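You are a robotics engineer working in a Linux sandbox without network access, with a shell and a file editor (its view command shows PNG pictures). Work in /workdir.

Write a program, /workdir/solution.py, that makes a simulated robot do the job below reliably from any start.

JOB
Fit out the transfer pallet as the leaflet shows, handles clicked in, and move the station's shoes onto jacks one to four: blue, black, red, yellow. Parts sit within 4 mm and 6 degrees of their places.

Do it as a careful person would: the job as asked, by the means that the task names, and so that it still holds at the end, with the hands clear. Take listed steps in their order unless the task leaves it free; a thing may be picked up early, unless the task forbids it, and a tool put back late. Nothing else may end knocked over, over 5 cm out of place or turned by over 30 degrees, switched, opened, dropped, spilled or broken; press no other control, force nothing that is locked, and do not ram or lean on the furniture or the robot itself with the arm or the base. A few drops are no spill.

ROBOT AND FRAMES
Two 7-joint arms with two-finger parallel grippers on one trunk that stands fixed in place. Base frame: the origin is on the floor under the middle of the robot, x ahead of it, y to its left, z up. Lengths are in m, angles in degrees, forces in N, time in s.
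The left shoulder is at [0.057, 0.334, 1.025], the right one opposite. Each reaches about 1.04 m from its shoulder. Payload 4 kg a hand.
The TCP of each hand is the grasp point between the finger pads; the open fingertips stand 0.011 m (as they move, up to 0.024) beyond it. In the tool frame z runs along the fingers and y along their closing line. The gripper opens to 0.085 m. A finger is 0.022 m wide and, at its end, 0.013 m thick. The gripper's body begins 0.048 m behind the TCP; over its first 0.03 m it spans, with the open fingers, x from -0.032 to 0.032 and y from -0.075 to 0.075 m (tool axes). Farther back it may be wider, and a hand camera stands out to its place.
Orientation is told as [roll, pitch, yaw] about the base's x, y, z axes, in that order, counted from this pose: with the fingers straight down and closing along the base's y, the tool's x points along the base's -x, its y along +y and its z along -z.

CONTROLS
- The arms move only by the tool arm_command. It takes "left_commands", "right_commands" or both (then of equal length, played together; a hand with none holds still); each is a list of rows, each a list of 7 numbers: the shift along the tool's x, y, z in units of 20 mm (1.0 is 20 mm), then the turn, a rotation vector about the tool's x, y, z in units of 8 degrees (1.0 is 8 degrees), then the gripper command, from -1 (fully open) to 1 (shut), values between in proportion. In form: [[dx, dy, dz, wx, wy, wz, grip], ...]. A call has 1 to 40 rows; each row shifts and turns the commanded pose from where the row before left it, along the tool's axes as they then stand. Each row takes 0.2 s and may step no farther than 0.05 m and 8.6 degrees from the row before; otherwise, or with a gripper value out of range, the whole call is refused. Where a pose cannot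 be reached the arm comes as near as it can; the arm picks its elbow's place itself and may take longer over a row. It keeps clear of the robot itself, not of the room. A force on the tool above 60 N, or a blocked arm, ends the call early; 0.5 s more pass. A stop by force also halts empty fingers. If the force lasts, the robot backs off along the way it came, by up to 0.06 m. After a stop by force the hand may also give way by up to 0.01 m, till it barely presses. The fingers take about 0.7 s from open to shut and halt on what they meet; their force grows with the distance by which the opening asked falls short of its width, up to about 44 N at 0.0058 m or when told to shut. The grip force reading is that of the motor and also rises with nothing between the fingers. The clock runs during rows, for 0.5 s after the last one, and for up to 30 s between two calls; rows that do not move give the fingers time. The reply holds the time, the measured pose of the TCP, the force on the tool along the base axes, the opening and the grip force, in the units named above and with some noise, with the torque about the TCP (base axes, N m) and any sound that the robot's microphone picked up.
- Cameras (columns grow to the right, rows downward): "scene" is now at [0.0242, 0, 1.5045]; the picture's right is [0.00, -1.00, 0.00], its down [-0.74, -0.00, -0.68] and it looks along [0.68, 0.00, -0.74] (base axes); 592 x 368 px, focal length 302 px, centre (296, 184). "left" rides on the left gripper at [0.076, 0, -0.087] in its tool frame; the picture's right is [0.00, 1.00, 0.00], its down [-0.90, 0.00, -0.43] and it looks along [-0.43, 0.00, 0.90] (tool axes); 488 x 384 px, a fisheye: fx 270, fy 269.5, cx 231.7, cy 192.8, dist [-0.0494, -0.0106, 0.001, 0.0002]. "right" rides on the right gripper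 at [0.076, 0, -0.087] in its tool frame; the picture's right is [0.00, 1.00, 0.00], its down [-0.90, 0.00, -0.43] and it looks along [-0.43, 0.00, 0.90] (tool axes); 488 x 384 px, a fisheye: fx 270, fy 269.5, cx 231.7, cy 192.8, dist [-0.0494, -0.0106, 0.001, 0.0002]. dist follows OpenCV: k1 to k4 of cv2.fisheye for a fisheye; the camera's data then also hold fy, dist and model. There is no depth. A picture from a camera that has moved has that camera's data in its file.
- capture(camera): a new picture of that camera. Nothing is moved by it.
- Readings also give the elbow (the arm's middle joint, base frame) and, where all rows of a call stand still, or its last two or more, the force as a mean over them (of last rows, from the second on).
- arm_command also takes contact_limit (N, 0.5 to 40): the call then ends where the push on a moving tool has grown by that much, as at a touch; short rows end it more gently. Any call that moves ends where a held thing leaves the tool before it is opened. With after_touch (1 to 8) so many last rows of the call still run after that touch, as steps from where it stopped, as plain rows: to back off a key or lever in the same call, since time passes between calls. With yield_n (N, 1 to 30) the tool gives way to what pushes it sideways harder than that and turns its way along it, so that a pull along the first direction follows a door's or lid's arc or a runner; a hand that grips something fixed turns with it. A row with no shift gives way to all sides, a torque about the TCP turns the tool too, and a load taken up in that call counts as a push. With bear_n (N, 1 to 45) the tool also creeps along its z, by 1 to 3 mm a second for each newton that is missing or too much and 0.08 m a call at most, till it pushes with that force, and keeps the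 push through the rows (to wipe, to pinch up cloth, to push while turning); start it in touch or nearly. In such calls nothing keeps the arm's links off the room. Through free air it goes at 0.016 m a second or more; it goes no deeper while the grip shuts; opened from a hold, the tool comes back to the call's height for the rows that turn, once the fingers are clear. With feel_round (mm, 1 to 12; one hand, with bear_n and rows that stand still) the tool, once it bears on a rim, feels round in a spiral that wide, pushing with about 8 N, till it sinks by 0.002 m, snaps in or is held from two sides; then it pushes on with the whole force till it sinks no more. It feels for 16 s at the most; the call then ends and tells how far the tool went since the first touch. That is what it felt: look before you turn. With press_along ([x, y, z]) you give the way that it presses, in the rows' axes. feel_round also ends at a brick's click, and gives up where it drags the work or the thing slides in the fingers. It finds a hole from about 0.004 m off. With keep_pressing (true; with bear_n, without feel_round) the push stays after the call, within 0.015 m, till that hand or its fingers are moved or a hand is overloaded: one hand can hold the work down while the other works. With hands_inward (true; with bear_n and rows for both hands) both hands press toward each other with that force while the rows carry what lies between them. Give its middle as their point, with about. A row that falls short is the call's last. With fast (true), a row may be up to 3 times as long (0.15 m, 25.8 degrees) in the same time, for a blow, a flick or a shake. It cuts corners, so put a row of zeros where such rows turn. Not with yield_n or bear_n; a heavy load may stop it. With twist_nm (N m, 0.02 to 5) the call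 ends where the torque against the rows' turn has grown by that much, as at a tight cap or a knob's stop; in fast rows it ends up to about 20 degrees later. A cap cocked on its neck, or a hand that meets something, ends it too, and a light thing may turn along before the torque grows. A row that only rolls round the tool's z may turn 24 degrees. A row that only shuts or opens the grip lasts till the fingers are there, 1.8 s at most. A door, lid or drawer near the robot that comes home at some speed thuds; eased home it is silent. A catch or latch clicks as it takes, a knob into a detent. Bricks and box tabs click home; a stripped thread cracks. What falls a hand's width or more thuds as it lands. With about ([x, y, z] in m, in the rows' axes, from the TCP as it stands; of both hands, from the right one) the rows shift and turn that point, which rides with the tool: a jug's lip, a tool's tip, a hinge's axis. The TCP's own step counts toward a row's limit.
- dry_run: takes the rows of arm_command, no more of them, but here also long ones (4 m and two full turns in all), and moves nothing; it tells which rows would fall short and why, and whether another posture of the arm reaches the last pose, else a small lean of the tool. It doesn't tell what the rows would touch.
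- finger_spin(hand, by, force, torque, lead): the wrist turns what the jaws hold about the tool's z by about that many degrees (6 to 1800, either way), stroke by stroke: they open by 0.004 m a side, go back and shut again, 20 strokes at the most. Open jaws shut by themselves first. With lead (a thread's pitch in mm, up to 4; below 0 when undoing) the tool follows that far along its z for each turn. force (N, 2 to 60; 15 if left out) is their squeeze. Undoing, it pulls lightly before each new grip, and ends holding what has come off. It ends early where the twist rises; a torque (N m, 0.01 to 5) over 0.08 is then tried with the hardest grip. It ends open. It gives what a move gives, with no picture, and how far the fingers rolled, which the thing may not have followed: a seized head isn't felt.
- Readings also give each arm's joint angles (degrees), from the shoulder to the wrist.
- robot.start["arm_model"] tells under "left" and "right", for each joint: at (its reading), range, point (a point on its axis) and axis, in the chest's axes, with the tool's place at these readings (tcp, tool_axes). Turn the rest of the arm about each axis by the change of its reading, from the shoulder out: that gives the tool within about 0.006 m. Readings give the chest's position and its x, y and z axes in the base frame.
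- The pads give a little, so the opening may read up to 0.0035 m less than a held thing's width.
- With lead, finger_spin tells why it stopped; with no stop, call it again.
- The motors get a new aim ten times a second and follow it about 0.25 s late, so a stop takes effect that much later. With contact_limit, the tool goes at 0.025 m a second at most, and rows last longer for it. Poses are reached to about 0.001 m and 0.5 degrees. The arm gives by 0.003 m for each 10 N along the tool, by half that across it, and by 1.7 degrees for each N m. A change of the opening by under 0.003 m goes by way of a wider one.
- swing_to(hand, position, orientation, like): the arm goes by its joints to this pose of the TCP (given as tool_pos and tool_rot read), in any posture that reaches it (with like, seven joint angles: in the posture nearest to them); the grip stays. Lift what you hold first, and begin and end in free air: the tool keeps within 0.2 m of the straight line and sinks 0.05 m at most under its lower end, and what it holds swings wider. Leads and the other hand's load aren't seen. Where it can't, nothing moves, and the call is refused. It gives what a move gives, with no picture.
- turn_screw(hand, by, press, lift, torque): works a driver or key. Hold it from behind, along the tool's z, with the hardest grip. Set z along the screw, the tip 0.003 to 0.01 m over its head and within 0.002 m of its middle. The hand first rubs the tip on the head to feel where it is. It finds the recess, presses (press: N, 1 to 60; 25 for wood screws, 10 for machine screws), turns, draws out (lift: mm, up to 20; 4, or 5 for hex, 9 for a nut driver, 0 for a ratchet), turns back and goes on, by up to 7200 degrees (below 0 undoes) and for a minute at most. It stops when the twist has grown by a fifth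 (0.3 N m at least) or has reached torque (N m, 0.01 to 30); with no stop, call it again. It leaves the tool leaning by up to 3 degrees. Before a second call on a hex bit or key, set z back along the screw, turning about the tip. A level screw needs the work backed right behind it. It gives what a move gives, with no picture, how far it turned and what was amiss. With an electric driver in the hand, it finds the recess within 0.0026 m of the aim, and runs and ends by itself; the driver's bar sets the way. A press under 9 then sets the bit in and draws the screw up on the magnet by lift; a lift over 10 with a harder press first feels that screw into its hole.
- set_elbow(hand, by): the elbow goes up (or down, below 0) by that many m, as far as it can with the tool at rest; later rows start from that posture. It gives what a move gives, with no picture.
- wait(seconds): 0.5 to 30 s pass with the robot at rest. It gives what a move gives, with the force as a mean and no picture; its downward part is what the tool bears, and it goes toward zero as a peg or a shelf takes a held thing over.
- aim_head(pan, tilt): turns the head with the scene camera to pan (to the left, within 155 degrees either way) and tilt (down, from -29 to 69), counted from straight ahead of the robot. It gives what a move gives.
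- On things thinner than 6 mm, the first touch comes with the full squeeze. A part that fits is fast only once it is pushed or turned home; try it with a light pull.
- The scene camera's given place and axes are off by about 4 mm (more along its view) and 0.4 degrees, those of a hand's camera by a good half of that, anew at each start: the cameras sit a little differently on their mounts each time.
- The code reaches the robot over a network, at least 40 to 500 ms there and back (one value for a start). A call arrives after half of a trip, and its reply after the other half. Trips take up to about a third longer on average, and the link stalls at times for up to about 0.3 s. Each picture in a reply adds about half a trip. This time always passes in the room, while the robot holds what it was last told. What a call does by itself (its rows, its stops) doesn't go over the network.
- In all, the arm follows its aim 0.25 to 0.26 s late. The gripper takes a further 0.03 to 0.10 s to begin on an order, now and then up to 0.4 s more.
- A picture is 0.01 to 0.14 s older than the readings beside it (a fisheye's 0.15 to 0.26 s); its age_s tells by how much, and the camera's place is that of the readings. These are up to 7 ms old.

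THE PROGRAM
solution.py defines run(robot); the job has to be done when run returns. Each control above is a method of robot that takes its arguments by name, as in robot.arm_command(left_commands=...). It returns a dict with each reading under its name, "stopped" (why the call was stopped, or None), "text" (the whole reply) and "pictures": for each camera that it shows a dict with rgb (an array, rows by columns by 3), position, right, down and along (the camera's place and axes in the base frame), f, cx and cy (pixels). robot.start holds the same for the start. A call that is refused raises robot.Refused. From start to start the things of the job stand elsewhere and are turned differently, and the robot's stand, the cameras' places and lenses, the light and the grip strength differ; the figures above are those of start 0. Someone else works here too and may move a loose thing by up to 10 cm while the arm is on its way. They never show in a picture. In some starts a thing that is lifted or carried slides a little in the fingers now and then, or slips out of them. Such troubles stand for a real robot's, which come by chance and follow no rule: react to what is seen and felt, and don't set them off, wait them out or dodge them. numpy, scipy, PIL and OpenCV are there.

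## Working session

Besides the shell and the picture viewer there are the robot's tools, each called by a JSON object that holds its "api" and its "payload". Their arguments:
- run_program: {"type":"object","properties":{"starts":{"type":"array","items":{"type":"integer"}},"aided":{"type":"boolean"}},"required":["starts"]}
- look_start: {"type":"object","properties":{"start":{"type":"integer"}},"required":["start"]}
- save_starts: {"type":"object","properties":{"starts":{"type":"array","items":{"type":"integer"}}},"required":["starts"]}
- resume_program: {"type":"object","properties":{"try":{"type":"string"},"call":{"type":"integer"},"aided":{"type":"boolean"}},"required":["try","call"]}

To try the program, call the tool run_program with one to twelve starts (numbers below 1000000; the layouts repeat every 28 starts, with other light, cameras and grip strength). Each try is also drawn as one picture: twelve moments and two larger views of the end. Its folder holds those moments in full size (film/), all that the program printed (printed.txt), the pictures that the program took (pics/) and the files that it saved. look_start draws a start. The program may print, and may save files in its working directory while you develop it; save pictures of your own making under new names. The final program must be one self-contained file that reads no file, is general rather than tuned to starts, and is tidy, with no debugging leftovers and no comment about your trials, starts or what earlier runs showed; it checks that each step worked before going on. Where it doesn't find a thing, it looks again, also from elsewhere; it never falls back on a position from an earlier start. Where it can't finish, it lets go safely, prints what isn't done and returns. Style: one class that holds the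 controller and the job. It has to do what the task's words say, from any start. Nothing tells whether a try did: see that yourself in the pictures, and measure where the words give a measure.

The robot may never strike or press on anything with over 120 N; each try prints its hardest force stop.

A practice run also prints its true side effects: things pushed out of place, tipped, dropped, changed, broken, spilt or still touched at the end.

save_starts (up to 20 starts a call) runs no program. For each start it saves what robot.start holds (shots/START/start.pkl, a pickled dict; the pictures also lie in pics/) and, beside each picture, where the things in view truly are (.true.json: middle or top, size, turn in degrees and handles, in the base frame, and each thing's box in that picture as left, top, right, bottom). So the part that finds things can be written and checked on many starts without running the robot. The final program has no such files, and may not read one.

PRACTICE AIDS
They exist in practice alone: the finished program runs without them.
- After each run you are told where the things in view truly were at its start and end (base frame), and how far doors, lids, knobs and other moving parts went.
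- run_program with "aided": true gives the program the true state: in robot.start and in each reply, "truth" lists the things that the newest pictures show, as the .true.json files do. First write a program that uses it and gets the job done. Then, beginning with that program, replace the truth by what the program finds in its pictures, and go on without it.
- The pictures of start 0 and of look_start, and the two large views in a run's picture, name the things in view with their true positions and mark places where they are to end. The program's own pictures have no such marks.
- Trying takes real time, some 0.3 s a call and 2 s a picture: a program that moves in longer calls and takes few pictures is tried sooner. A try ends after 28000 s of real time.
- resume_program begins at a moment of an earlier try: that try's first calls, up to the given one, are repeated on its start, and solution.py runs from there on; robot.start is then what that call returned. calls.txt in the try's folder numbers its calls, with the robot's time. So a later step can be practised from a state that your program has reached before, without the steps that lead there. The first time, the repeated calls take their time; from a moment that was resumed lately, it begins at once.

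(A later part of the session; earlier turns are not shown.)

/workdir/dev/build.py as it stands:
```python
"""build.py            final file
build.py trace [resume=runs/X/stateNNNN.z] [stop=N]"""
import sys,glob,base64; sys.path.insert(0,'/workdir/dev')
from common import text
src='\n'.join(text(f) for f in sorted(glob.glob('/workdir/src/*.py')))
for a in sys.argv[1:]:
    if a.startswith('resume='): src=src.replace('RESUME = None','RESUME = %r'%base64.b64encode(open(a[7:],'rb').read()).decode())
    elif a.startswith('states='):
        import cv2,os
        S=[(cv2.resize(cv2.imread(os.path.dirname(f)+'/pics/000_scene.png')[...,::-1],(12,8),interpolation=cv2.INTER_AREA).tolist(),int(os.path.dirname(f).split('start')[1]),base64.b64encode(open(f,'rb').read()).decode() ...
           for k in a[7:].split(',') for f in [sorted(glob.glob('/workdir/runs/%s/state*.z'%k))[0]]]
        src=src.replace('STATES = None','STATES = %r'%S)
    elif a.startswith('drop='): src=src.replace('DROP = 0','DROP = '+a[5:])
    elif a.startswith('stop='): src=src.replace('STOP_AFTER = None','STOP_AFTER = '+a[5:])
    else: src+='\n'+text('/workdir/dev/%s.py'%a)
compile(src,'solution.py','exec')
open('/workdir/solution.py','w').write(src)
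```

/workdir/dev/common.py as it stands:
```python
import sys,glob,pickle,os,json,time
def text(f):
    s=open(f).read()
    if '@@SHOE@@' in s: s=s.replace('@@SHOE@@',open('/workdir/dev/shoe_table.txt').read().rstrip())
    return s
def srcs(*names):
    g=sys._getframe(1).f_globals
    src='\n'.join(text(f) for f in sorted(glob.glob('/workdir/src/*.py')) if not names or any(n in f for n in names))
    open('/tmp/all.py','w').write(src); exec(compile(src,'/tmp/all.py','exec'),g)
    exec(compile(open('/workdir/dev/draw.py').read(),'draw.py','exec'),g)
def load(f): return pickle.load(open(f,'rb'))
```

```bash
cd /workdir && python3 dev/build.py && wc solution.py && sed -n 1,360p solution.py
```

```text
  2174  14813 124732 solution.py
"""Fits out the shoe transfer pallet: handles, jack posts, toe rests, then the four shoes.

Every thing has a small mesh. It is found by colour in the hand cameras' pictures and placed exactly by
fitting the mesh's edges. A part goes to its place in one hand, or from hand to hand where one arm
cannot do both ends of the move. Poses are 4 x 4 matrices in metres; meshes are drawn in millimetres.
"""
from contextlib import suppress
from functools import lru_cache
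from itertools import product
from types import SimpleNamespace

import cv2
import numpy as np
from scipy.ndimage import gaussian_filter, maximum_filter, minimum_filter1d
from scipy.spatial import cKDTree
from scipy.spatial.transform import Rotation

MM = 0.001
UP = np.array([0.0, 0.0, 1.0])


# ---------------------------------------------------------------- poses

def pose(position=(0, 0, 0), rotation=np.eye(3)):
    """One pose or, like most of the helpers below, a whole array of them."""
    matrix = np.zeros(np.broadcast_shapes(np.shape(position)[:-1], np.shape(rotation)[:-2]) + (4, 4))
    matrix[..., :3, :3], matrix[..., :3, 3], matrix[..., 3, 3] = rotation, position, 1
    return matrix


def turn(axes, *degrees):
    angles = np.stack(np.broadcast_arrays(*degrees), axis=-1)
    return Rotation.from_euler(axes, angles.reshape(-1, len(axes)), degrees=True).as_matrix().reshape(*angles.shape[:-1], 3, 3)


def spin(vector):
    return Rotation.from_rotvec(vector).as_matrix()


def spin_of(rotation):
    return Rotation.from_matrix(rotation).as_rotvec()


def inverse(frame):
    return pose(-(frame[..., None, :3, 3] @ frame[..., :3, :3])[..., 0, :], frame[..., :3, :3].swapaxes(-1, -2))


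def carry(frame, points):
    origin = frame[..., :3, 3].reshape(*frame.shape[:-2], *[1] * (np.ndim(points) - 1), 3)
    return np.asarray(points) @ frame[..., :3, :3].swapaxes(-1, -2) + origin


def shifted(frame, by):
    return pose(frame[..., :3, 3] + by, frame[..., :3, :3])


def backed(tool, distance):
    return shifted(tool, -distance * tool[..., :3, 2])


def unit(vectors):
    return vectors / (np.linalg.norm(vectors, axis=-1, keepdims=True) + 1e-12)


def apart(a, b):
    """Distance (m) and angle (degrees) between two poses."""
    return np.linalg.norm(a[:3, 3] - b[:3, 3]), np.degrees(np.linalg.norm(spin_of(a[:3, :3].T @ b[:3, :3])))


def heading(frame):
    return np.degrees(np.arctan2(frame[1, 0], frame[0, 0]))


def pointing(tilt, azimuth=0.0, twist=0.0):
    """Tool axes tilted from straight down toward the azimuth; with no twist the camera is on top."""
    return turn('ZY', azimuth, -tilt) @ np.diag([1.0, -1.0, -1.0]) @ turn('z', twist)


def directions(count):
    """Unit vectors spread evenly over the sphere, from straight up to straight down."""
    z, around = np.linspace(1, -1, count), np.arange(count) * np.pi * (3 - 5 ** 0.5)
    return np.c_[np.sqrt(1 - z * z) * np.cos(around), np.sqrt(1 - z * z) * np.sin(around), z]


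WAYS = directions(150)
ATTITUDES = turn('ZYZ', np.arange(0, 360, 15)[:, None], -np.degrees(np.arccos(WAYS[:, 2])),
                 -np.degrees(np.arctan2(WAYS[:, 1], WAYS[:, 0]))).reshape(-1, 3, 3)


# ---------------------------------------------------------------- meshes

PAINTS = ('wood', 'room', 'red', 'orange', 'yellow', 'green', 'mint', 'blue', 'black', 'slate', 'steel', 'grey', 'white',
          'navy', 'leather', 'paper', 'mirror')


def loft(rings, paint, ends=None):
    """Closed solid through rings of points; paint is one colour or one for each patch between the rings."""
    rings = np.asarray(rings, float)
    count, around = rings.shape[:2]
    paint = np.broadcast_to(paint, (count - 1, around))
    faces = []
    for i, k in product(range(count - 1), range(around)):
        a, b, c, d = rings[i, k], rings[i, (k + 1) % around], rings[i + 1, (k + 1) % around], rings[i + 1, k]
        faces += [((a, b, c), paint[i, k]), ((a, c, d), paint[i, k])]
    for k in range(around):
        faces.append(((rings[0].mean(0), rings[0, (k + 1) % around], rings[0, k]), ends or paint[0, k]))
        faces.append(((rings[-1].mean(0), rings[-1, k], rings[-1, (k + 1) % around]), ends or paint[-1, k]))
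    outward = sum(np.linalg.det(corners) for corners, _ in faces) > 0
    return [(corners if outward else corners[::-1], colour) for corners, colour in faces]


def rectangle(length, width, x=0.0, y=0.0):
    return np.array([(-1, -1), (1, -1), (1, 1), (-1, 1)]) * (length / 2, width / 2) + (x, y)


def circle(diameter, x=0.0, y=0.0):
    angles = np.arange(12) * np.pi / 6
    return np.c_[np.cos(angles), np.sin(angles)] * diameter * 0.508 + (x, y)


def level(outline, z):
    return np.c_[outline, np.full(len(outline), z)]


def prism(outline, bottom, top, paint, ends=None):
    return loft([level(outline, bottom), level(outline, top)], paint, ends)


def pillow(length, width, bottom, top, radius, paint):
    """A box with rounded edges."""
    core = np.repeat(rectangle(length - 2 * radius, width - 2 * radius), 3, axis=0)
    outward = turn('z', np.add.outer((180, 270, 0, 90), (0, 45, 90)).ravel())[:, :2, 0] * np.tile((1, 1.04, 1), 4)[:, None]
    profile = [(0.0, 0.0), (0.735, 0.265), (1.0, 1.0)]
    return loft([level(core + out * radius * outward, bottom + up * radius) for out, up in profile]
                + [level(core + out * radius * outward, top - up * radius) for out, up in profile[::-1]], paint)


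def mark(outline, z, paint):
    """A flat patch that faces up."""
    ring = level(outline, z)
    return [((ring.mean(0), ring[k - 1], ring[k]), paint) for k in range(len(ring))]


def mesh(*solids, grain=4.0):
    """Triangles, points along their edges and points spread over the surface, all in metres."""
    faces = [face for solid in solids for face in solid]
    corners = np.array([face[0] for face in faces])
    normals = np.cross(corners[:, 1] - corners[:, 0], corners[:, 2] - corners[:, 0])
    areas = np.linalg.norm(normals, axis=1) / 2
    real = areas > 1e-3
    corners, normals, areas = corners[real], unit(normals[real]), areas[real]
    paints = np.array([PAINTS.index(face[1]) for face in faces])[real]
    shared = {}
    for face, k in product(range(len(corners)), range(3)):
        ends = sorted(tuple(end) for end in corners[face, [k - 1, k]].round(3))
        shared.setdefault(tuple(ends), []).append(face)
    points, tangents, sides, sharp = [], [], [], []
    for (a, b), pair in shared.items():
        first, second = pair[0], pair[-1]
        facing = normals[first] @ normals[second]
        marked = first == second or paints[first] != paints[second] or facing < 0.6
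        if marked or facing < 0.99999:
            step = np.subtract(b, a)
            count = max(1, round(np.linalg.norm(step) / (0.6 * grain)))
            points += [a + step * (i + 0.5) / count for i in range(count)]
            tangents += [unit(step)] * count
            sides += [(first, second)] * count
            sharp += [marked] * count
    chance = np.random.default_rng(0)
    owner = np.searchsorted(np.cumsum(areas), np.arange(0.5, areas.sum() / grain ** 2) * grain ** 2)
    skin = np.einsum('nk,nkd->nd', chance.dirichlet((1, 1, 1), len(owner)), corners[owner])
    vertices = np.unique(corners.reshape(-1, 3).round(3), axis=0)
    inside = cKDTree(np.array(points)[sharp]).query(skin)[0] > 0.5 * grain
    groups = [np.flatnonzero(inside & (paints[owner] == paint)) for paint in np.unique(paints[owner[inside]])]
    probes = np.concatenate([group[thinned(skin[group], max(10, 220 * len(group) // inside.sum()))] for group in groups])
    shown = [np.maximum(normals[owner[probes]] @ way, 0) * ~hidden(way, skin[probes] * MM, corners * MM) for way in WAYS]
    return SimpleNamespace(
        corners=corners * MM, normals=normals, paints=paints, vertices=vertices * MM,
        middle=(vertices.min(0) + vertices.max(0)) / 2 * MM, radius=np.linalg.norm(np.ptp(vertices, axis=0)) / 2 * MM,
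        edge=np.array(points) * MM, warp=np.zeros((len(points), 3)), tangents=np.array(tangents), sides=np.array(sides), sharp=np.array(sharp),
        grain=grain, skin=np.r_[skin, vertices] * MM, skin_normals=np.r_[normals[owner], 0 * vertices], tree=cKDTree(skin * MM),
        probes=(skin[probes] * MM).astype(np.float32), probe_paints=paints[owner[probes]],
        shown=np.array(shown, np.float32) / np.sum(shown, axis=1).mean())


def thinned(points, count):
    """Indices of so many points that lie far from one another."""
    chosen, distance = [0], np.full(len(points), np.inf)
    for _ in range(min(count, len(points)) - 1):
        distance = np.minimum(distance, np.linalg.norm(points - points[chosen[-1]], axis=1))
        chosen.append(distance.argmax())
    return np.array(chosen)


def hidden(eye, points, corners, slack=0.0012):
    """Which points lie behind a triangle as seen from the eye."""
    a, b, c = (corners - eye).transpose(1, 0, 2)
    volume = np.einsum('ij,ij->i', a, np.cross(b, c))
    a, b, c, volume = (value[volume < 0] for value in (a, b, c, volume))
    rays = points - eye
    rays = rays - slack * unit(rays)
    u, v, w = (rays @ (np.cross(p, q) / volume[:, None]).T for p, q in ((b, c), (c, a), (a, b)))
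    return ((u > 0) & (v > 0) & (w > 0) & (u + v + w > 1)).any(axis=1)


# ---------------------------------------------------------------- the things

BENCH_HEIGHT = 0.74                     # m; nominal, until it has been measured
BAYS = (132, 44, -44, -132)             # y of jacks one to four on the pallet and on the station
POST_X, REST_X, HANDLE_Y, LEG_X = 58, -58, 197, 40
PALLET_HEIGHT, RACK_HEIGHT, STATION_HEIGHT = 24, 18, 6
SOCKET_DEPTH, STATION_SINK, PLATE_TOP, BAR_HEIGHT = 14, 10.5, 49, 53.5
SHOE_ORDER = ('blue', 'black', 'red', 'yellow')

# A lasted shoe, sole up, from toe to heel, with its origin at the thimble's mouth. For each section: x, then
# (y, z) of the insole's edge, the feather edge, the widest place, the flank, the collar and the top's edge on
# one side, and y of the same six on the other side.
SHOE_SECTIONS = np.array([
    [-148.3, 7.8, 75.5, 9.8, 75, 11.1, 68.7, 11.3, 63.6, 10.9, 60, 9.7, 59.5, 6.7, 4.7, 3.7, 4.1, 4.9, 5.8],
    [-145.6, 7.7, 77.8, 16.8, 76.4, 18.1, 69.8, 18, 62.6, 15.7, 56.8, 12.3, 56.1, 6.9, -2.2, -3.5, -2.5, 0.5, 3.3],
    [-139.5, 7.1, 80.3, 22.3, 78.2, 24.8, 70.8, 24.4, 61.6, 19.5, 53.8, 13.7, 53.9, 6.6, -8.5, -11.4, -9.5, -4.2, 0.7],
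    [-130.9, 12.9, 82.7, 26.4, 80.5, 29.1, 72, 27.6, 61.7, 21.5, 53, 14.1, 52.5, -0.2, -13.6, -17.7, -14.4, -8.2, -1],
    [-118.6, 17.5, 84.7, 29.3, 82.8, 32.8, 74.1, 30.3, 61.5, 23, 52, 13.8, 51.5, -7.2, -19.3, -24.1, -20.2, -12.5, -3.1],
    [-104.1, 20, 85.9, 30.2, 84.5, 34.8, 75.2, 31.5, 61.5, 23.3, 52.2, 13.1, 50.8, -13.2, -23.5, -28.9, -24.8, -15.9, -5.6],
    [-89.7, 19.9, 85.7, 29.5, 84.6, 34.2, 74.8, 30.8, 60.2, 21.4, 50.5, 11.3, 48.9, -16.1, -25.8, -30.9, -27.3, -17.3, -6.9],
    [-75.3, 18, 84.8, 27.1, 83.6, 31.4, 73.4, 27.6, 56.9, 19.2, 46, 10.1, 42.3, -16.7, -26, -30.6, -26.4, -17.4, -7.7],
    [-61.7, 13, 83.2, 21.7, 82.7, 25.9, 70.9, 23.1, 51.6, 15.8, 33.9, 8.9, 25.1, -14.6, -23.9, -28.7, -24.7, -16.3, -8.5],
    [-52.5, 9.3, 81.9, 16.8, 81.4, 21.4, 69.6, 19.6, 47.3, 12.8, 22.1, 10.3, 4, -12.4, -21.7, -26.5, -22.8, -14.2, -11.2],
    [-44.2, 7.4, 80.7, 14.8, 80.5, 19.2, 68.3, 18.2, 46.2, 11, 19.2, 8.7, 0, -10.9, -20.6, -24.9, -21.6, -12.2, -9.6],
    [-30.3, 7.4, 79.9, 15, 79.7, 18.5, 68.1, 18.3, 47.1, 12.3, 25.4, 8.6, 0, -9.4, -18.9, -22.5, -20.4, -12.6, -8.9],
    [-15.5, 9.2, 81, 17.6, 80.7, 20, 68.1, 20, 51.2, 14.6, 33.9, 8.7, 0, -9.7, -19, -22, -21.1, -14.8, -8.9],
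    [-0.8, 9.7, 82, 19.1, 81.5, 21.4, 68.2, 21.4, 54.2, 17.2, 41.7, 8.8, 0, -9.4, -19.1, -22.4, -22.2, -17.3, -9.1],
    [8.9, 7.4, 82, 18.5, 81.5, 20.6, 68.2, 20.5, 54.2, 16.5, 42.3, 8.7, 0, -7.1, -18.3, -21.4, -21.2, -16.7, -9.1],
    [17.2, 3.8, 82.2, 16.7, 81.5, 18.4, 68.2, 17.8, 53.3, 14.1, 38.1, 8.9, 0, -3.9, -16.4, -18.6, -18.2, -14.1, -9.3],
    [24.6, 0.3, 82.5, 12.9, 81.6, 14.7, 68.3, 13.8, 51.3, 10.5, 34.2, 5.2, 0, -0.3, -12.7, -14.6, -13.7, -10.8, -5.7],
    [28.3, 0.3, 82, 8, 81.7, 9.2, 68.4, 8.5, 50.4, 5.5, 32.4, 1.3, 22.7, -0.3, -7.6, -8.8, -8.4, -5.8, -2],
    [31.2, 0.3, 80.3, 1.8, 80.2, 2, 68.5, 1.7, 49.5, 1, 34.6, 0.5, 33.7, -0.3, -1.3, -1.5, -1.9, -1, -0.5]])


def shoe_solids(colour):
    rings = []
    for x, *rest in SHOE_SECTIONS:
        outer, heights, inner = rest[:12:2], rest[1:12:2], rest[12:]
        ring = list(zip(inner[::-1], heights[::-1])) + list(zip(outer, heights))
        rings.append([(x, y, z) for y, z in ring])
    crown = ['mint' if x > -47 else colour for x in SHOE_SECTIONS[:-1, 0]]
    sole = ['white' if -140 < x < 20 else 'grey' for x in SHOE_SECTIONS[:-1, 0]]
    paint = [[top, colour, colour, colour, 'grey', middle, 'grey', colour, colour, colour, top, top]
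             for top, middle in zip(crown, sole)]
    thimble = [(corners[::-1], black) for corners, black in mark(circle(7.5), -0.1, 'black')]
    return [loft(rings, paint), thimble]


def post_solids(x=0.0, y=0.0, z=0.0):
    """A jack post; the origin of each small part is the middle of its foot."""
    solids = [prism(rectangle(27.5, 17.5, x, y), z, z + 41, 'navy'), prism(rectangle(67.4, 35.2, x, y), z + 41, z + 48.6, 'mirror', 'steel'),
              loft([level(circle(across, x, y), z + up) for across, up in ((6.5, 48.6), (6.5, 65.3), (3.2, 67.3))], 'mirror')]
    for side in (-1, 1):
        solids.append(loft([level(rectangle(41, 7.6, x, y + side * 13.7), z + 48.65),
                            level(rectangle(41, 3.8, x, y + side * 15.6), z + 55)], 'mirror', 'steel'))
    return solids


def rest_solids():
    return [prism(rectangle(11.3, 17.5), 0, 89, 'green'), pillow(12, 30, 89, 97, 2.3, 'slate')]


def handle_solids():
    return [pillow(96, 14, 46, 61, 3.5, 'orange')] + [prism(circle(10, x), 0, 46, 'mirror') for x in (-LEG_X, LEG_X)]


def pallet_solids():
    """Its origin is the middle of its top."""
    holes = [rectangle(29, 20, POST_X, y) for y in BAYS] + [rectangle(13, 19, REST_X, y) for y in BAYS]
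    holes += [circle(11, x, y) for x in (-LEG_X, LEG_X) for y in (-HANDLE_Y, HANDLE_Y)]
    slab = prism(rectangle(183.6, 430), -PALLET_HEIGHT, 0, 'paper', 'steel')
    return [slab, mark(rectangle(10.4, 340, -82.5), 0.05, 'yellow'), *(mark(hole, 0.05, 'slate') for hole in holes)]


def station_solids():
    """Its origin is on its plate, between the jacks and the toe rests."""
    solids = [prism(rectangle(178, 343, 7.5), -STATION_HEIGHT, 0, 'slate')]
    for y in BAYS:
        solids += post_solids(POST_X, y, -STATION_SINK)
        solids += [prism(rectangle(11.3, 17.5, REST_X, y), 0, 89 - STATION_SINK, 'mirror'),
                   prism(rectangle(11, 29, REST_X, y), 89 - STATION_SINK, 96.5 - STATION_SINK, 'slate')]
    return solids


def rack_solids():
    """Its origin is the middle of its top."""
    return [prism(rectangle(50, 783), -RACK_HEIGHT, 0, 'slate')]


def leaflet_solids():
    """A tent card; its origin is the middle of its front foot."""
    return [loft([[(-6, y, 0), (148, y, 262), (250, y, 0)] for y in (-211, 211)], 'paper')]


@lru_cache(maxsize=None)
def shape_of(name):
    """The mesh of a part, of a fixture, or of a shoe by its paint."""
    if name in PAINTS:
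        return mesh(*shoe_solids(name), grain=4.0)
    solids, grain = {'handle': (handle_solids, 3), 'post': (post_solids, 3), 'rest': (rest_solids, 3), 'pallet': (pallet_solids, 6),
                     'station': (station_solids, 5), 'rack': (rack_solids, 7), 'leaflet': (leaflet_solids, 11)}[name]
    return mesh(*solids(), grain=grain)


# ---------------------------------------------------------------- the hands

CAMERA = pose((0.076, 0.0, -0.087), turn('YZ', -25.5, 90))
WIDEST = 0.085


def fingertip(width):
    """How far the fingertips stand beyond the TCP at an opening."""
    return (np.sqrt(57.1 ** 2 - (width / MM / 2 - 5) ** 2) - 32) * MM


@lru_cache(maxsize=None)
def hand_blocks(opening):
    """The hand at an opening (whole mm) as boxes in the tool frame: their frames and half sizes, pads first."""
    half, tip = opening / 2, fingertip(opening * MM) / MM
    joint = np.array([half + 7.8, tip - 44.7])
    knuckle, root, drive = joint + (17.9, -6.3), np.array([12.7, -76.7]), np.array([30.6, -83.2])
    swing = np.arctan2(37.6, 43.0) - np.arctan2(*(joint - root))
    elbow = drive + turn('z', np.degrees(swing))[:2, :2] @ (31.5, -3.8)
    bars = [((half + 3.5, tip - 34), (half + 3.5, tip - 3.5), 3.5, 11), ((half + 8.5, tip - 8), (half + 15, tip - 38), 4.5, 7.5),
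            (joint, knuckle, 6, 8), (root, joint, 6.5, 19.5), (elbow, elbow + (6, 47), 7, 14), (drive, elbow, 7, 9)]
    blocks = []
    for (start, end, thick, wide), side in product(bars, (1, -1)):
        start, end = np.multiply(start, (side, 1)), np.multiply(end, (side, 1))
        lean = -np.degrees(np.arctan2(*(end - start)))
        blocks.append((pose(np.r_[0, (start + end) / 2] * MM, turn('x', lean)),
                       (wide, thick, np.linalg.norm(end - start) / 2 + thick)))
    blocks += [(pose((0, 0, -0.075)), (30, 36, 16)), (pose((0, 0, -0.118)), (39, 41, 27)),
               (pose((0, 0, -0.240)), (47, 47, 95)), (pose((0.056, 0, -0.152)), (19, 48, 17)),
               (CAMERA @ pose((0, 0, -0.017)), (20, 20, 16)), (pose((0.052, 0, -0.116)), (22, 14, 12))]
    return np.array([frame for frame, _ in blocks]), np.array([size for _, size in blocks]) * MM


def boxes(frames, halves, paint):
    """The triangles of some boxes, and points spread over their faces."""
    cube = np.array([corners for corners, _ in prism(rectangle(2, 2), -1, 1, paint)])
    corners, skin = [], []
    for frame, half in zip(frames, halves):
        lattice = np.array(list(product(*(np.linspace(-1, 1, 2 + int(size / 0.009)) for size in half))))
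        corners += [carry(frame, cube * half)]
        skin += [carry(frame, lattice[np.abs(lattice).max(axis=1) == 1] * half)]
    corners = np.concatenate(corners)
    return SimpleNamespace(corners=corners, paints=np.full(len(corners), PAINTS.index(paint)), skin=np.concatenate(skin))


@lru_cache(maxsize=None)
def hand_shape(opening):
    return boxes(*hand_blocks(opening), 'black')


def limb(start, end):
```

```bash
cd /workdir && sed -n 1,380p src/50_job.py
```

```text
# ---------------------------------------------------------------- the job

PLACES = [(name, pose(np.multiply(point, MM))) for name, point in (
    *(('handle', (0, y, -SOCKET_DEPTH)) for y in (HANDLE_Y, -HANDLE_Y)),
    *(('post', (POST_X, y, -SOCKET_DEPTH)) for y in BAYS),
    *(('rest', (REST_X, y, -SOCKET_DEPTH)) for y in BAYS),
    *((colour, (POST_X, y, PLATE_TOP - SOCKET_DEPTH)) for colour, y in zip(SHOE_ORDER, BAYS)))]
JACKS = [pose(np.multiply((POST_X, y, PLATE_TOP - STATION_SINK), MM)) for y in BAYS]
FIXTURES = {'station': (STATION_HEIGHT, -0.1, 0.1), 'rack': (RACK_HEIGHT, -0.26, -0.1),
            'leaflet': (0, 0.1, 0.34)}      # height of the origin (mm), range of x from the pallet's (m)
STANCES = {'post': [np.eye(3)], 'rest': [np.eye(3)], 'handle': [turn('x', 88), turn('x', -88)],
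           'shoe': [turn('YX', 5, 78), turn('YX', 5, -78), turn('x', 180)]}     # how parts can be left on the bench
FARTHEST = 0.84         # m ahead; parts that lie farther out are hard to reach
HALF_TURN = pose(rotation=turn('z', 180))
MOST_MOVES, MOST_SEARCHES, MOST_PRESSES, MOST_SETBACKS = 14, 4, 2, 30


def kind_of(name):
    return 'shoe' if name in SHOE_ORDER else name


def seats(name, frame):
    """The poses in which a part fills a place."""
    return [frame] if name in SHOE_ORDER else [frame, frame @ HALF_TURN]


def sits(part, frame, distance=0.004, degrees=6):
    """Whether a part's middle and axes are those of a place."""
    middle = pose(part.shape.middle)
    return part.frame is not None and alike(np.array(seats(part.name, frame)) @ middle, part.frame @ middle, distance, degrees).any()


def missing(part, seen, bar=STILL):
    """Whether a part matches too poorly to be there; each false alarm about it lowers the bar."""
    return seen.match < bar - 0.1 * part.alarms


def cheapest(plans):
    return min(plans, key=lambda plan: plan.cost, default=SimpleNamespace(cost=np.inf))


class Job:
    """The controller and the job. A step that goes wrong raises RuntimeError; the next step starts from what is then known."""

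    def __init__(self, robot):
        self.robot, self.reply = robot, robot.start
        self.aim = {hand: self.measured(hand) for hand in HANDS}
        self.opening = dict.fromkeys(HANDS, WIDEST)
        self.gains = {camera: np.ones(3, np.float32) for camera in (*HANDS, 'scene')}
        self.mounts = {camera: pose() for camera in self.gains}
        self.fixtures, self.bench, self.inland = {}, BENCH_HEIGHT, None
        self.parts = [SimpleNamespace(name=name, kind=kind_of(name), shape=shape_of(name), frame=None, last=None, hunch=None, hand=None,
                                      grip=None, hold=None, seeming=None, bar=0.0, unsure=False, width=0.0, clicked=False, errand=None,
                                      moves=0, misses=0, slips=0, presses=0, pushes=0, searches=0, alarms=0, shunned=[]) for name, _ in PLACES]
        self.phantoms = []
        self.pictures, self.setbacks, self.chance = 0, 0, np.random.default_rng(0)

    def run(self):
        checked = False
        for _ in range(200):
            try:
                if self.inland is None:
                    self.survey()
                elif self.step():
                    checked = False
                elif checked:
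                    break
                else:
                    self.check()
                    checked = True
            except (RuntimeError, self.robot.Refused) as setback:
                print('Setback:', setback)
                self.setbacks += 1
                if self.setbacks > (3 if self.inland is None else MOST_SETBACKS):
                    break
        self.finish()

    def step(self):
        """Does the next thing that there is to do; False if there is none."""
        held = [part for part in self.parts if part.hand]
        lost = [part for part in self.parts if part.frame is None and part.searches < MOST_SEARCHES]
        unclicked = [part for part, (name, place) in product(self.parts, PLACES) if part.name == name == 'handle' and not part.clicked
                     and part.presses < MOST_PRESSES and sits(part, self.on_pallet(place), 0.009, 8)]
        if held:
            self.deliver(held[0])
        elif lost:
            self.search(lost[0])
        elif unclicked:
            self.press(unclicked[0])
        elif pairs := self.next_pairs():
            self.fetch(*self.choose(pairs))
        else:
            return False
        return True

    def finish(self):
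        for hand in HANDS:
            try:
                if part := self.load(hand):
                    self.abandon(part)
                self.travel(hand, home(hand))
            except (RuntimeError, self.robot.Refused) as setback:
                print('Setback:', setback)
        undone = [f'{name} at {frame[1, 3] / MM:.0f} mm from the middle' for name, frame in PLACES
                  if self.inland is None or not self.filler(name, frame)]
        print('Not done: ' + '; '.join(undone) if undone else 'The pallet is fitted out.')

    # ------------------------------------------------------------ what goes where

    def on_pallet(self, frame):
        return self.fixtures['pallet'].frame @ frame

    def filler(self, name, place):
        """The part that fills a place on the pallet."""
        return next((part for part in self.parts if part.name == name and not part.hand
                     and sits(part, self.on_pallet(place), 0.004 if name in ('handle', 'post') else 0.003)
                     and (name != 'handle' or part.clicked or part.presses >= MOST_PRESSES)), None)

    def is_placed(self, part):
        return any(self.filler(name, place) is part for name, place in PLACES if name == part.name)

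    def loose_parts(self):
        return [part for part in self.parts if part.frame is not None and not self.is_placed(part)]

    def strayed(self, part):
        """Whether a part lies or stands on the pallet."""
        return (np.abs(carry(inverse(self.on_pallet(pose())) @ part.frame, part.shape.middle)[:2]) < (0.1, 0.22)).all()

    def next_pairs(self):
        """Parts and places of the leaflet's first step that is not done, paired from left to right."""
        for name in dict.fromkeys(name for name, _ in PLACES):
            places = [place for own, place in PLACES if own == name and not self.filler(own, place)]
            parts = [part for part in self.loose_parts() if part.name == name and (part.moves < MOST_MOVES or part.hand)]
            if name in SHOE_ORDER:
                places = [place for place in places if all(self.filler(own, under) for own, under in PLACES
                                                           if own in ('post', 'rest') and under[1, 3] == place[1, 3])]
            if parts and places:
                return list(zip(sorted(parts, key=lambda part: -(part.last if part.hand else part.frame)[1, 3]), places))
        return []

    def goals(self, part, place):
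        depth = (18 if part.kind == 'shoe' else SOCKET_DEPTH) * MM
        return [SimpleNamespace(frame=self.on_pallet(seat), local=seat, base='pallet', depth=depth) for seat in seats(part.name, place)]

    def covering(self, part, seat):
        """Loose parts and shoes that a part would meet on its way down into a pose."""
        column = cKDTree(np.concatenate([carry(shifted(seat, UP * up), part.shape.skin) for up in (0, 0.02, 0.04)]))
        return [other for other in self.things(*self.fixtures.values(), part) if (other.kind == 'shoe' or not self.is_placed(other))
                and column.query(carry(other.frame, other.shape.skin), distance_upper_bound=0.01)[0].min() < 0.004]

    def in_the_way(self, part, place):
        """Parts that lie where this one is to go, or else shoes that leave the hands no room there."""
        seat = self.on_pallet(place)
        over = self.covering(part, seat)
        shoes = [other for other in self.parts if other.kind == 'shoe' != part.kind and self.is_placed(other) and abs(other.frame[1, 3] - seat[1, 3]) < 0.1]
        return over or (shoes if shoes and np.isinf(self.leaving(part, self.goals(part, place), self.obstacles(part))).all() else [])

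    def choose(self, pairs):
        """The part to fetch next and its plan: one of this step or, if none can go, one that keeps them from going."""
        plans = []
        for part, place in [pair for pair in pairs if self.strayed(pair[0])] or pairs:
            part = next((other for other in self.in_the_way(part, place) if other.name == part.name and other.moves < MOST_MOVES), part)
            plans.append(cheapest([] if self.in_the_way(part, place) else [self.plan(part, self.goals(part, place))]))
            plans[-1].part, plans[-1].place = part, place
            if plans[-1].cost < DETOUR:
                break
        best = cheapest(plans)
        part, place = best.part, best.place
        if best.cost > 3 * DETOUR:
            spots = np.array([part.frame[:3, 3], self.on_pallet(place)[:3, 3]])
            blocking = self.in_the_way(part, place)
            near = [other for other in self.loose_parts() if other is not part and np.linalg.norm(other.frame[:3, 3] - spots, axis=1).min() < 0.16]
            for other in blocking or sorted(near, key=lambda other: other.frame[2, 2]):
                worth = DETOUR * (3 if other.frame[2, 2] > 0.9999 else 1.5)
                if other.moves < MOST_MOVES and (blocking or self.plan(part, self.goals(part, place), other).cost < best.cost - worth):
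                    aside = self.plan(other, [], clear_of=spots)
                    if blocking or aside.cost < max(best.cost, LAST_RESORT):
                        other.errand = ([], spots)
                        return other, aside
        part.errand = (self.goals(part, place), None)
        return part, best

    # ------------------------------------------------------------ planning

    def things(self, *without):
        return [thing for thing in (*self.fixtures.values(), *self.parts)
                if thing.frame is not None and not any(thing is other for other in without)]

    def obstacles(self, *without):
        points = np.concatenate([carry(thing.frame, thing.shape.skin) for thing in self.things(*without)])
        return points[points[:, 2] > self.bench + MM].astype(np.float32)

    def whim(self, size=None):
        """Random costs that grow with the setbacks since the last success, so that what fails is not simply repeated."""
        return self.chance.uniform(0, np.clip(1.5 * (self.setbacks - 1), 0, 6), size)

    def prices(self, part, catalog):
        """What each grip costs in each hand; those that have failed cost more."""
        prices = catalog.costs + self.whim((2, len(catalog.costs)))
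        for hand, frame, price in part.shunned:
            prices[HANDS.index(hand)] += price * alike(catalog.frames, frame)
        return prices

    def leaving(self, part, goals, obstacles):
        """What it costs each hand to leave a part at a goal with each grip."""
        return np.min([rate(grips_of(part.kind), goal.frame, obstacles, self.bench, release=True)[0] for goal in goals], axis=0)

    def meeting_spots(self, part):
        """A part in all attitudes between the arms."""
        return pose((self.fixtures['pallet'].frame[0, 3] - 0.11, 0, self.bench + 0.16), ATTITUDES) @ pose(-part.shape.middle)

    def plan(self, part, goals, ignored=None, clear_of=None):
        """The cheapest first leg of a part's way to a goal: there at once, to a place to take it up anew, or to the other hand.
        Failing all that, any grip that lifts it."""
        obstacles, catalog = self.obstacles(part, ignored), grips_of(part.kind)
        prices, spots = self.prices(part, catalog), self.meeting_spots(part)
        if part.hand:
            actual = inverse(part.hold)
            grips = SimpleNamespace(frames=(part.grip if alike(actual, part.grip, 0.004, 4) else actual)[None], widths=np.array([part.width]), margin=0.001)
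            costs, openings = np.where(np.array(HANDS) == part.hand, 0, np.inf)[:, None], [0.0]
        else:
            grips = catalog
            costs, openings = rate(catalog, part.frame, obstacles, self.bench)
            costs += prices

        def grip(chosen, k, opening):
            return SimpleNamespace(frame=chosen.frames[k], width=chosen.widths[k], opening=opening)

        def tipping(frames):        # a part that has swung in the fingers swings on when it is tipped
            swung = ramp(apart(actual, part.grip)[1], 8, 25) if part.hand else 0
            return swung * np.degrees(np.arccos((frames[..., 2, :3] @ part.frame[2, :3]).clip(-1, 1))) / 5

        def carried(target, afterwards):
            there, releases = rate(grips, target.frame, obstacles, self.bench, np.isfinite(costs), True)
            side, k = np.unravel_index((costs + there).argmin(), costs.shape)
            return SimpleNamespace(cost=(costs + there)[side, k] + tipping(target.frame) + afterwards + self.whim(), hand=HANDS[side],
                                   grip=grip(grips, k, openings[k]), target=target, release=releases[k], taking=None)

        best = cheapest([carried(goal, 0) for goal in goals])
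        if best.cost > DETOUR + 1 and np.isfinite(costs).any():
            finishing = self.leaving(part, goals, obstacles) if goals else 0 * prices
            onward = prices + (finishing if goals else np.inf)
            parks = [(park, prices + rate(catalog, park.frame, obstacles, self.bench)[0]) for park in self.parks(part, obstacles, clear_of)]
            for further in (False, True):
                for side, hand in enumerate(HANDS if further else ()):
                    handy = np.min([prices + 2, *(there for _, there in parks)], axis=0)
                    for cost, k, _, _ in meetings(hand, spots, 0, catalog, handy[side], catalog, onward[1 - side]):
                        finishing[side, k] = min(finishing[side, k], cost)
                    onward = np.minimum(onward, prices + finishing)
                for park, there in parks:
                    afterwards = DETOUR + park.price + min((there + finishing).min(), LAST_RESORT + 10 * abs(park.frame[1, 3]))
                    best, onward = cheapest([best, carried(park, afterwards)]), np.minimum(onward, there + afterwards)
                for side, hand in enumerate(HANDS):
                    if costs[side].min() + HAND_OVER + onward[1 - side].min() < best.cost:
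                        for cost, k, taken, spot in meetings(hand, spots, tipping(spots), grips, costs[side], catalog, onward[1 - side]):
                            taking = grip(catalog, taken, min(catalog.widths[taken] + SLACKS[0][0], WIDEST))
                            best = cheapest([best, SimpleNamespace(cost=costs[side, k] + cost + self.whim(), hand=hand,
                                                                   grip=grip(grips, k, openings[k]), target=spot, taking=taking)])
                if best.cost < 5 * DETOUR or not goals:
                    break
        if best.cost > LAST_RESORT and not part.hand:
            rough = grips_of(part.kind, True)
            costs, openings = rate(rough, part.frame, obstacles, self.bench)
            costs += self.prices(part, rough)
            side, k = np.unravel_index(costs.argmin(), costs.shape)
            best = cheapest([best, SimpleNamespace(cost=costs[side, k] + 2 * LAST_RESORT, hand=HANDS[side], grip=grip(rough, k, openings[k]))])
        return best

    def parks(self, part, obstacles, clear_of):
        """Where a part can wait: a shoe on a free jack of the station, any part on a free spot of the bench, or where it was."""
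        def nuisance(points):
            return 0 if clear_of is None else 20 * ramp(np.linalg.norm((points[..., None, :] - clear_of)[..., :2], axis=-1).min(axis=-1), 0.2, 0.08)

        tree = cKDTree(obstacles)
        resting = part.last if part.hand else part.frame
        returning = part.hand and resting[2, 2] > 0.9999 and clear_of is None
        parks = [SimpleNamespace(frame=resting, base=None, depth=0.018, price=LAST_RESORT)] if returning else []
        for jack in JACKS if part.kind == 'shoe' else ():
            frame = self.fixtures['station'].frame @ jack
            there, here = (nuisance(carry(spot, part.shape.middle)) for spot in (frame, resting))
            if (part.hand or not sits(part, frame)) and not self.covering(part, frame) and (clear_of is None or there < max(here - 2, 1)):
                parks.append(SimpleNamespace(frame=frame, local=jack, base='station', depth=0.018, price=0.4 * there))
        if part.kind in ('shoe', 'handle') and resting[2, 2] > 0.9 and (clear_of is None or parks):
            return parks
        stance = max(STANCES[part.kind], key=lambda rotation: rotation[2] @ resting[2, :3])
        spots = PLAN[::2, ::4][self.inland[::2, ::4] > 0.04] + UP * self.bench
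        prices = 2 * ramp(self.inland[plan_cells(spots)], 0.13, 0.04) + 2 * ramp(tree.query(spots + UP * 0.09, distance_upper_bound=0.1)[0], 0.1, 0.03)
        prices += nuisance(spots)
        ranks = prices + 4 * np.abs(spots[:, 1]) + 8 * ramp(spots[:, 0], 0.65, 1.0)
        outline, chosen = part.shape.probes - part.shape.middle, []
        for k in np.argsort(ranks)[:1500]:
            if len(chosen) < 4 and all(np.linalg.norm(spots[k] - spot) > 0.06 for spot in chosen):
                turns = turn('z', np.arange(0, 180, 45) * (2 if part.kind == 'shoe' else 1)) @ stance
                frames = pose(spots[k] - UP * ((part.shape.vertices - part.shape.middle) @ stance[2]).min(), turns)
                free = tree.query(carry(frames, outline), distance_upper_bound=0.02)[0].min(axis=1) > 0.012
                price = prices[k] + (0 if part.kind in ('post', 'rest') else DETOUR)
                parks += [SimpleNamespace(frame=frame @ pose(-part.shape.middle), base=None, depth=0.0, price=price) for frame in frames[free]]
                chosen += [spots[k]] * bool(free.any())
        return parks

    def way_up(self, part):
        """Poses that lift a part: along its axis if it stands, else in four legs that are bent till neither it nor the hand catches on anything."""
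        tool, body, points = self.aim[part.hand], self.body(part.hand), carry(part.frame, part.shape.probes)
        obstacles, middle, floor = self.obstacles(part), points.mean(axis=0), carry(tool, body)[:, 2].min()
        obstacles = obstacles[(np.linalg.norm((obstacles - middle)[:, :2], axis=1) < 0.2) & (obstacles[:, 2] > floor - 0.003)]
        close = obstacles[np.linalg.norm((obstacles - middle)[:, :2], axis=1) < part.shape.radius + 0.04]
        legs = np.c_[np.outer((0.01, 0.03, 0.035, 0.035), UP), np.zeros((4, 3))]

        def lifted(bends):
            steps = (np.arange(1, 25)[:, None] / 6 - np.arange(4)).clip(0, 1) @ (legs + bends)
            return pose(middle + steps[:, :3], spin(steps[:, 3:])) @ pose(-middle) @ tool

        def snags(tools):
            depths = np.r_[intrusion(part.shape, tools @ part.hold, close), floor - carry(tools[:12], body)[..., 2].min(axis=1)]
            return (depths / 0.003 - 0.3).clip(0).sum() + ramp(room(tools, [part.width] * len(tools), obstacles), 0.002, 0).sum()

        def cost(bends):
            tools = lifted(bends)
            return snags(tools) + 0.3 * np.isinf(strain(part.hand, tools)).sum() + ((bends / leeway(30, 30, 30, 25, 25, 25)) ** 2).sum()

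        bends, standing = np.zeros((4, 6)), part.frame[2, 2] > 0.93
        if standing or snags(lifted(bends)) < 2:
            return [shifted(tool, 0.03 * (part.frame[:3, 2] if standing else UP))]
        for scale in np.geomspace(1, 0.15, 25):
            changes = self.chance.normal(size=(24, 4, 6)) * scale * leeway(20, 20, 0, 12, 12, 15) * (self.chance.random((24, 4, 6)) < 0.25)
            bends = min([bends, *(bends + changes)], key=cost)
        return lifted(bends)[5::6]

    def way_out(self, part):
        """The best push along the start of a free slide that takes a part to where it can be gripped, or at least has more room."""
        points, obstacles = carry(part.frame, part.shape.probes), self.obstacles(part)
        ways = turn('z', range(0, 360, 15))[:, None, :, 0] * np.arange(0, 0.305, 0.01)[:, None]
        walls = cKDTree(obstacles[obstacles[:, 2] > points[:, 2].min() + 0.004])
        gaps = walls.query(points + ways[:, :, None], distance_upper_bound=0.03)[0].clip(0, 0.03)
        rubbing, inland = (gaps < 0.004).sum(axis=2), self.inland[plan_cells(points.mean(axis=0) + ways)]
        free = np.minimum.accumulate((rubbing < rubbing[0, 0] + 8) & (inland >= min(inland[0, 0], 0.07)), axis=1)
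        ways, gaps = (values[:, 3::3][free[:, 3::3]] for values in (ways, gaps.mean(axis=2)))
        catalog, lengths = grips_of(part.kind), np.linalg.norm(ways, axis=1)
        outward = (ways[:, 0] - max(FARTHEST - points[:, 0].mean(), 0)).clip(0)
        costs, pushes = 25 * lengths + 100 * outward - 200 * gaps + self.whim(len(ways)) + self.chance.uniform(0, part.pushes, len(ways)), []
        gripping = {k: min((rate(catalog, shifted(part.frame, ways[k]), obstacles, self.bench)[0] + catalog.costs).min(), 15) for k in np.argsort(costs)[:50]}
        for k in sorted(gripping, key=lambda k: costs[k] + gripping[k]):
            if len(pushes) < 6 and all(unit(ways[k]) @ unit(push.way) < 0.9 for push in pushes):
                push = self.pushing(part, ways[k] * min(1, 0.09 / lengths[k]))
                push.cost, push.frees = push.cost + costs[k] + gripping[k], gripping[k] < 15
                pushes.append(push)
        return cheapest(pushes)

    def pushing(self, part, way):
        """Where the shut fingertips best stand to push a part along a level way: low, and in line with its middle."""
        points, facing = carry(part.frame, part.shape.skin), part.shape.skin_normals @ part.frame[:3, :3].T @ unit(way)
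        aside = np.abs(np.cross(points - points.mean(axis=0), unit(way))[:, 2]) / part.shape.radius
        behind = np.flatnonzero((facing < -0.4) & (aside < 0.6))
        behind = behind[thinned(points[behind], 20)]
        tips = points[behind] - 0.022 * unit(way) - 0.006 * UP
        tips[:, 2] = tips[:, 2].clip(self.bench + 0.005)
        best = self.poking(part, tips, 6 * aside[behind] + 2 * (1 + facing[behind]) + 20 * (tips[:, 2] - points[:, 2].min()), way)
        best.way = way + 0.01 * unit(way)
        return best

    def poking(self, part, points, prices, way):
        """The best hand and pose to bring the shut fingertips to one of some points and on along a way."""
        rotations = pointing(*np.meshgrid((5, 15, 25, 35, 45), range(-90, 91, 30), range(-135, 136, 45))).reshape(-1, 3, 3)
        tools = backed(pose(points[:, None], rotations), fingertip(0)).reshape(-1, 4, 4)
        costs = np.repeat(prices, len(rotations)) + 5 * (1 + tools[:, 2, 2]) + self.whim(len(tools))
        costs = costs + [np.maximum(strain(hand, tools), strain(hand, shifted(tools, way))) for hand in HANDS]
        obstacles, best = self.obstacles(part), cheapest([])
        obstacles = obstacles[np.linalg.norm(obstacles - part.frame[:3, 3], axis=1) < 0.4]
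        own, stops = carry(part.frame, part.shape.skin), np.linspace((0, 0, 0), way, 1 + int(np.linalg.norm(way) / 0.02))
        for side, k in zip(*np.unravel_index(np.argsort(costs, axis=None)[:4000], costs.shape)):
            if costs[side, k] >= best.cost:
                break
            if room(tools[k, None], [0], own)[0] > 0.002 and (gap := room(shifted(tools[k], stops), np.zeros(len(stops)), obstacles).min()):
                best = cheapest([best, SimpleNamespace(cost=costs[side, k] + 4 * ramp(gap, 0.012, 0) ** 2, hand=HANDS[side], tool=tools[k])])
        return best
```

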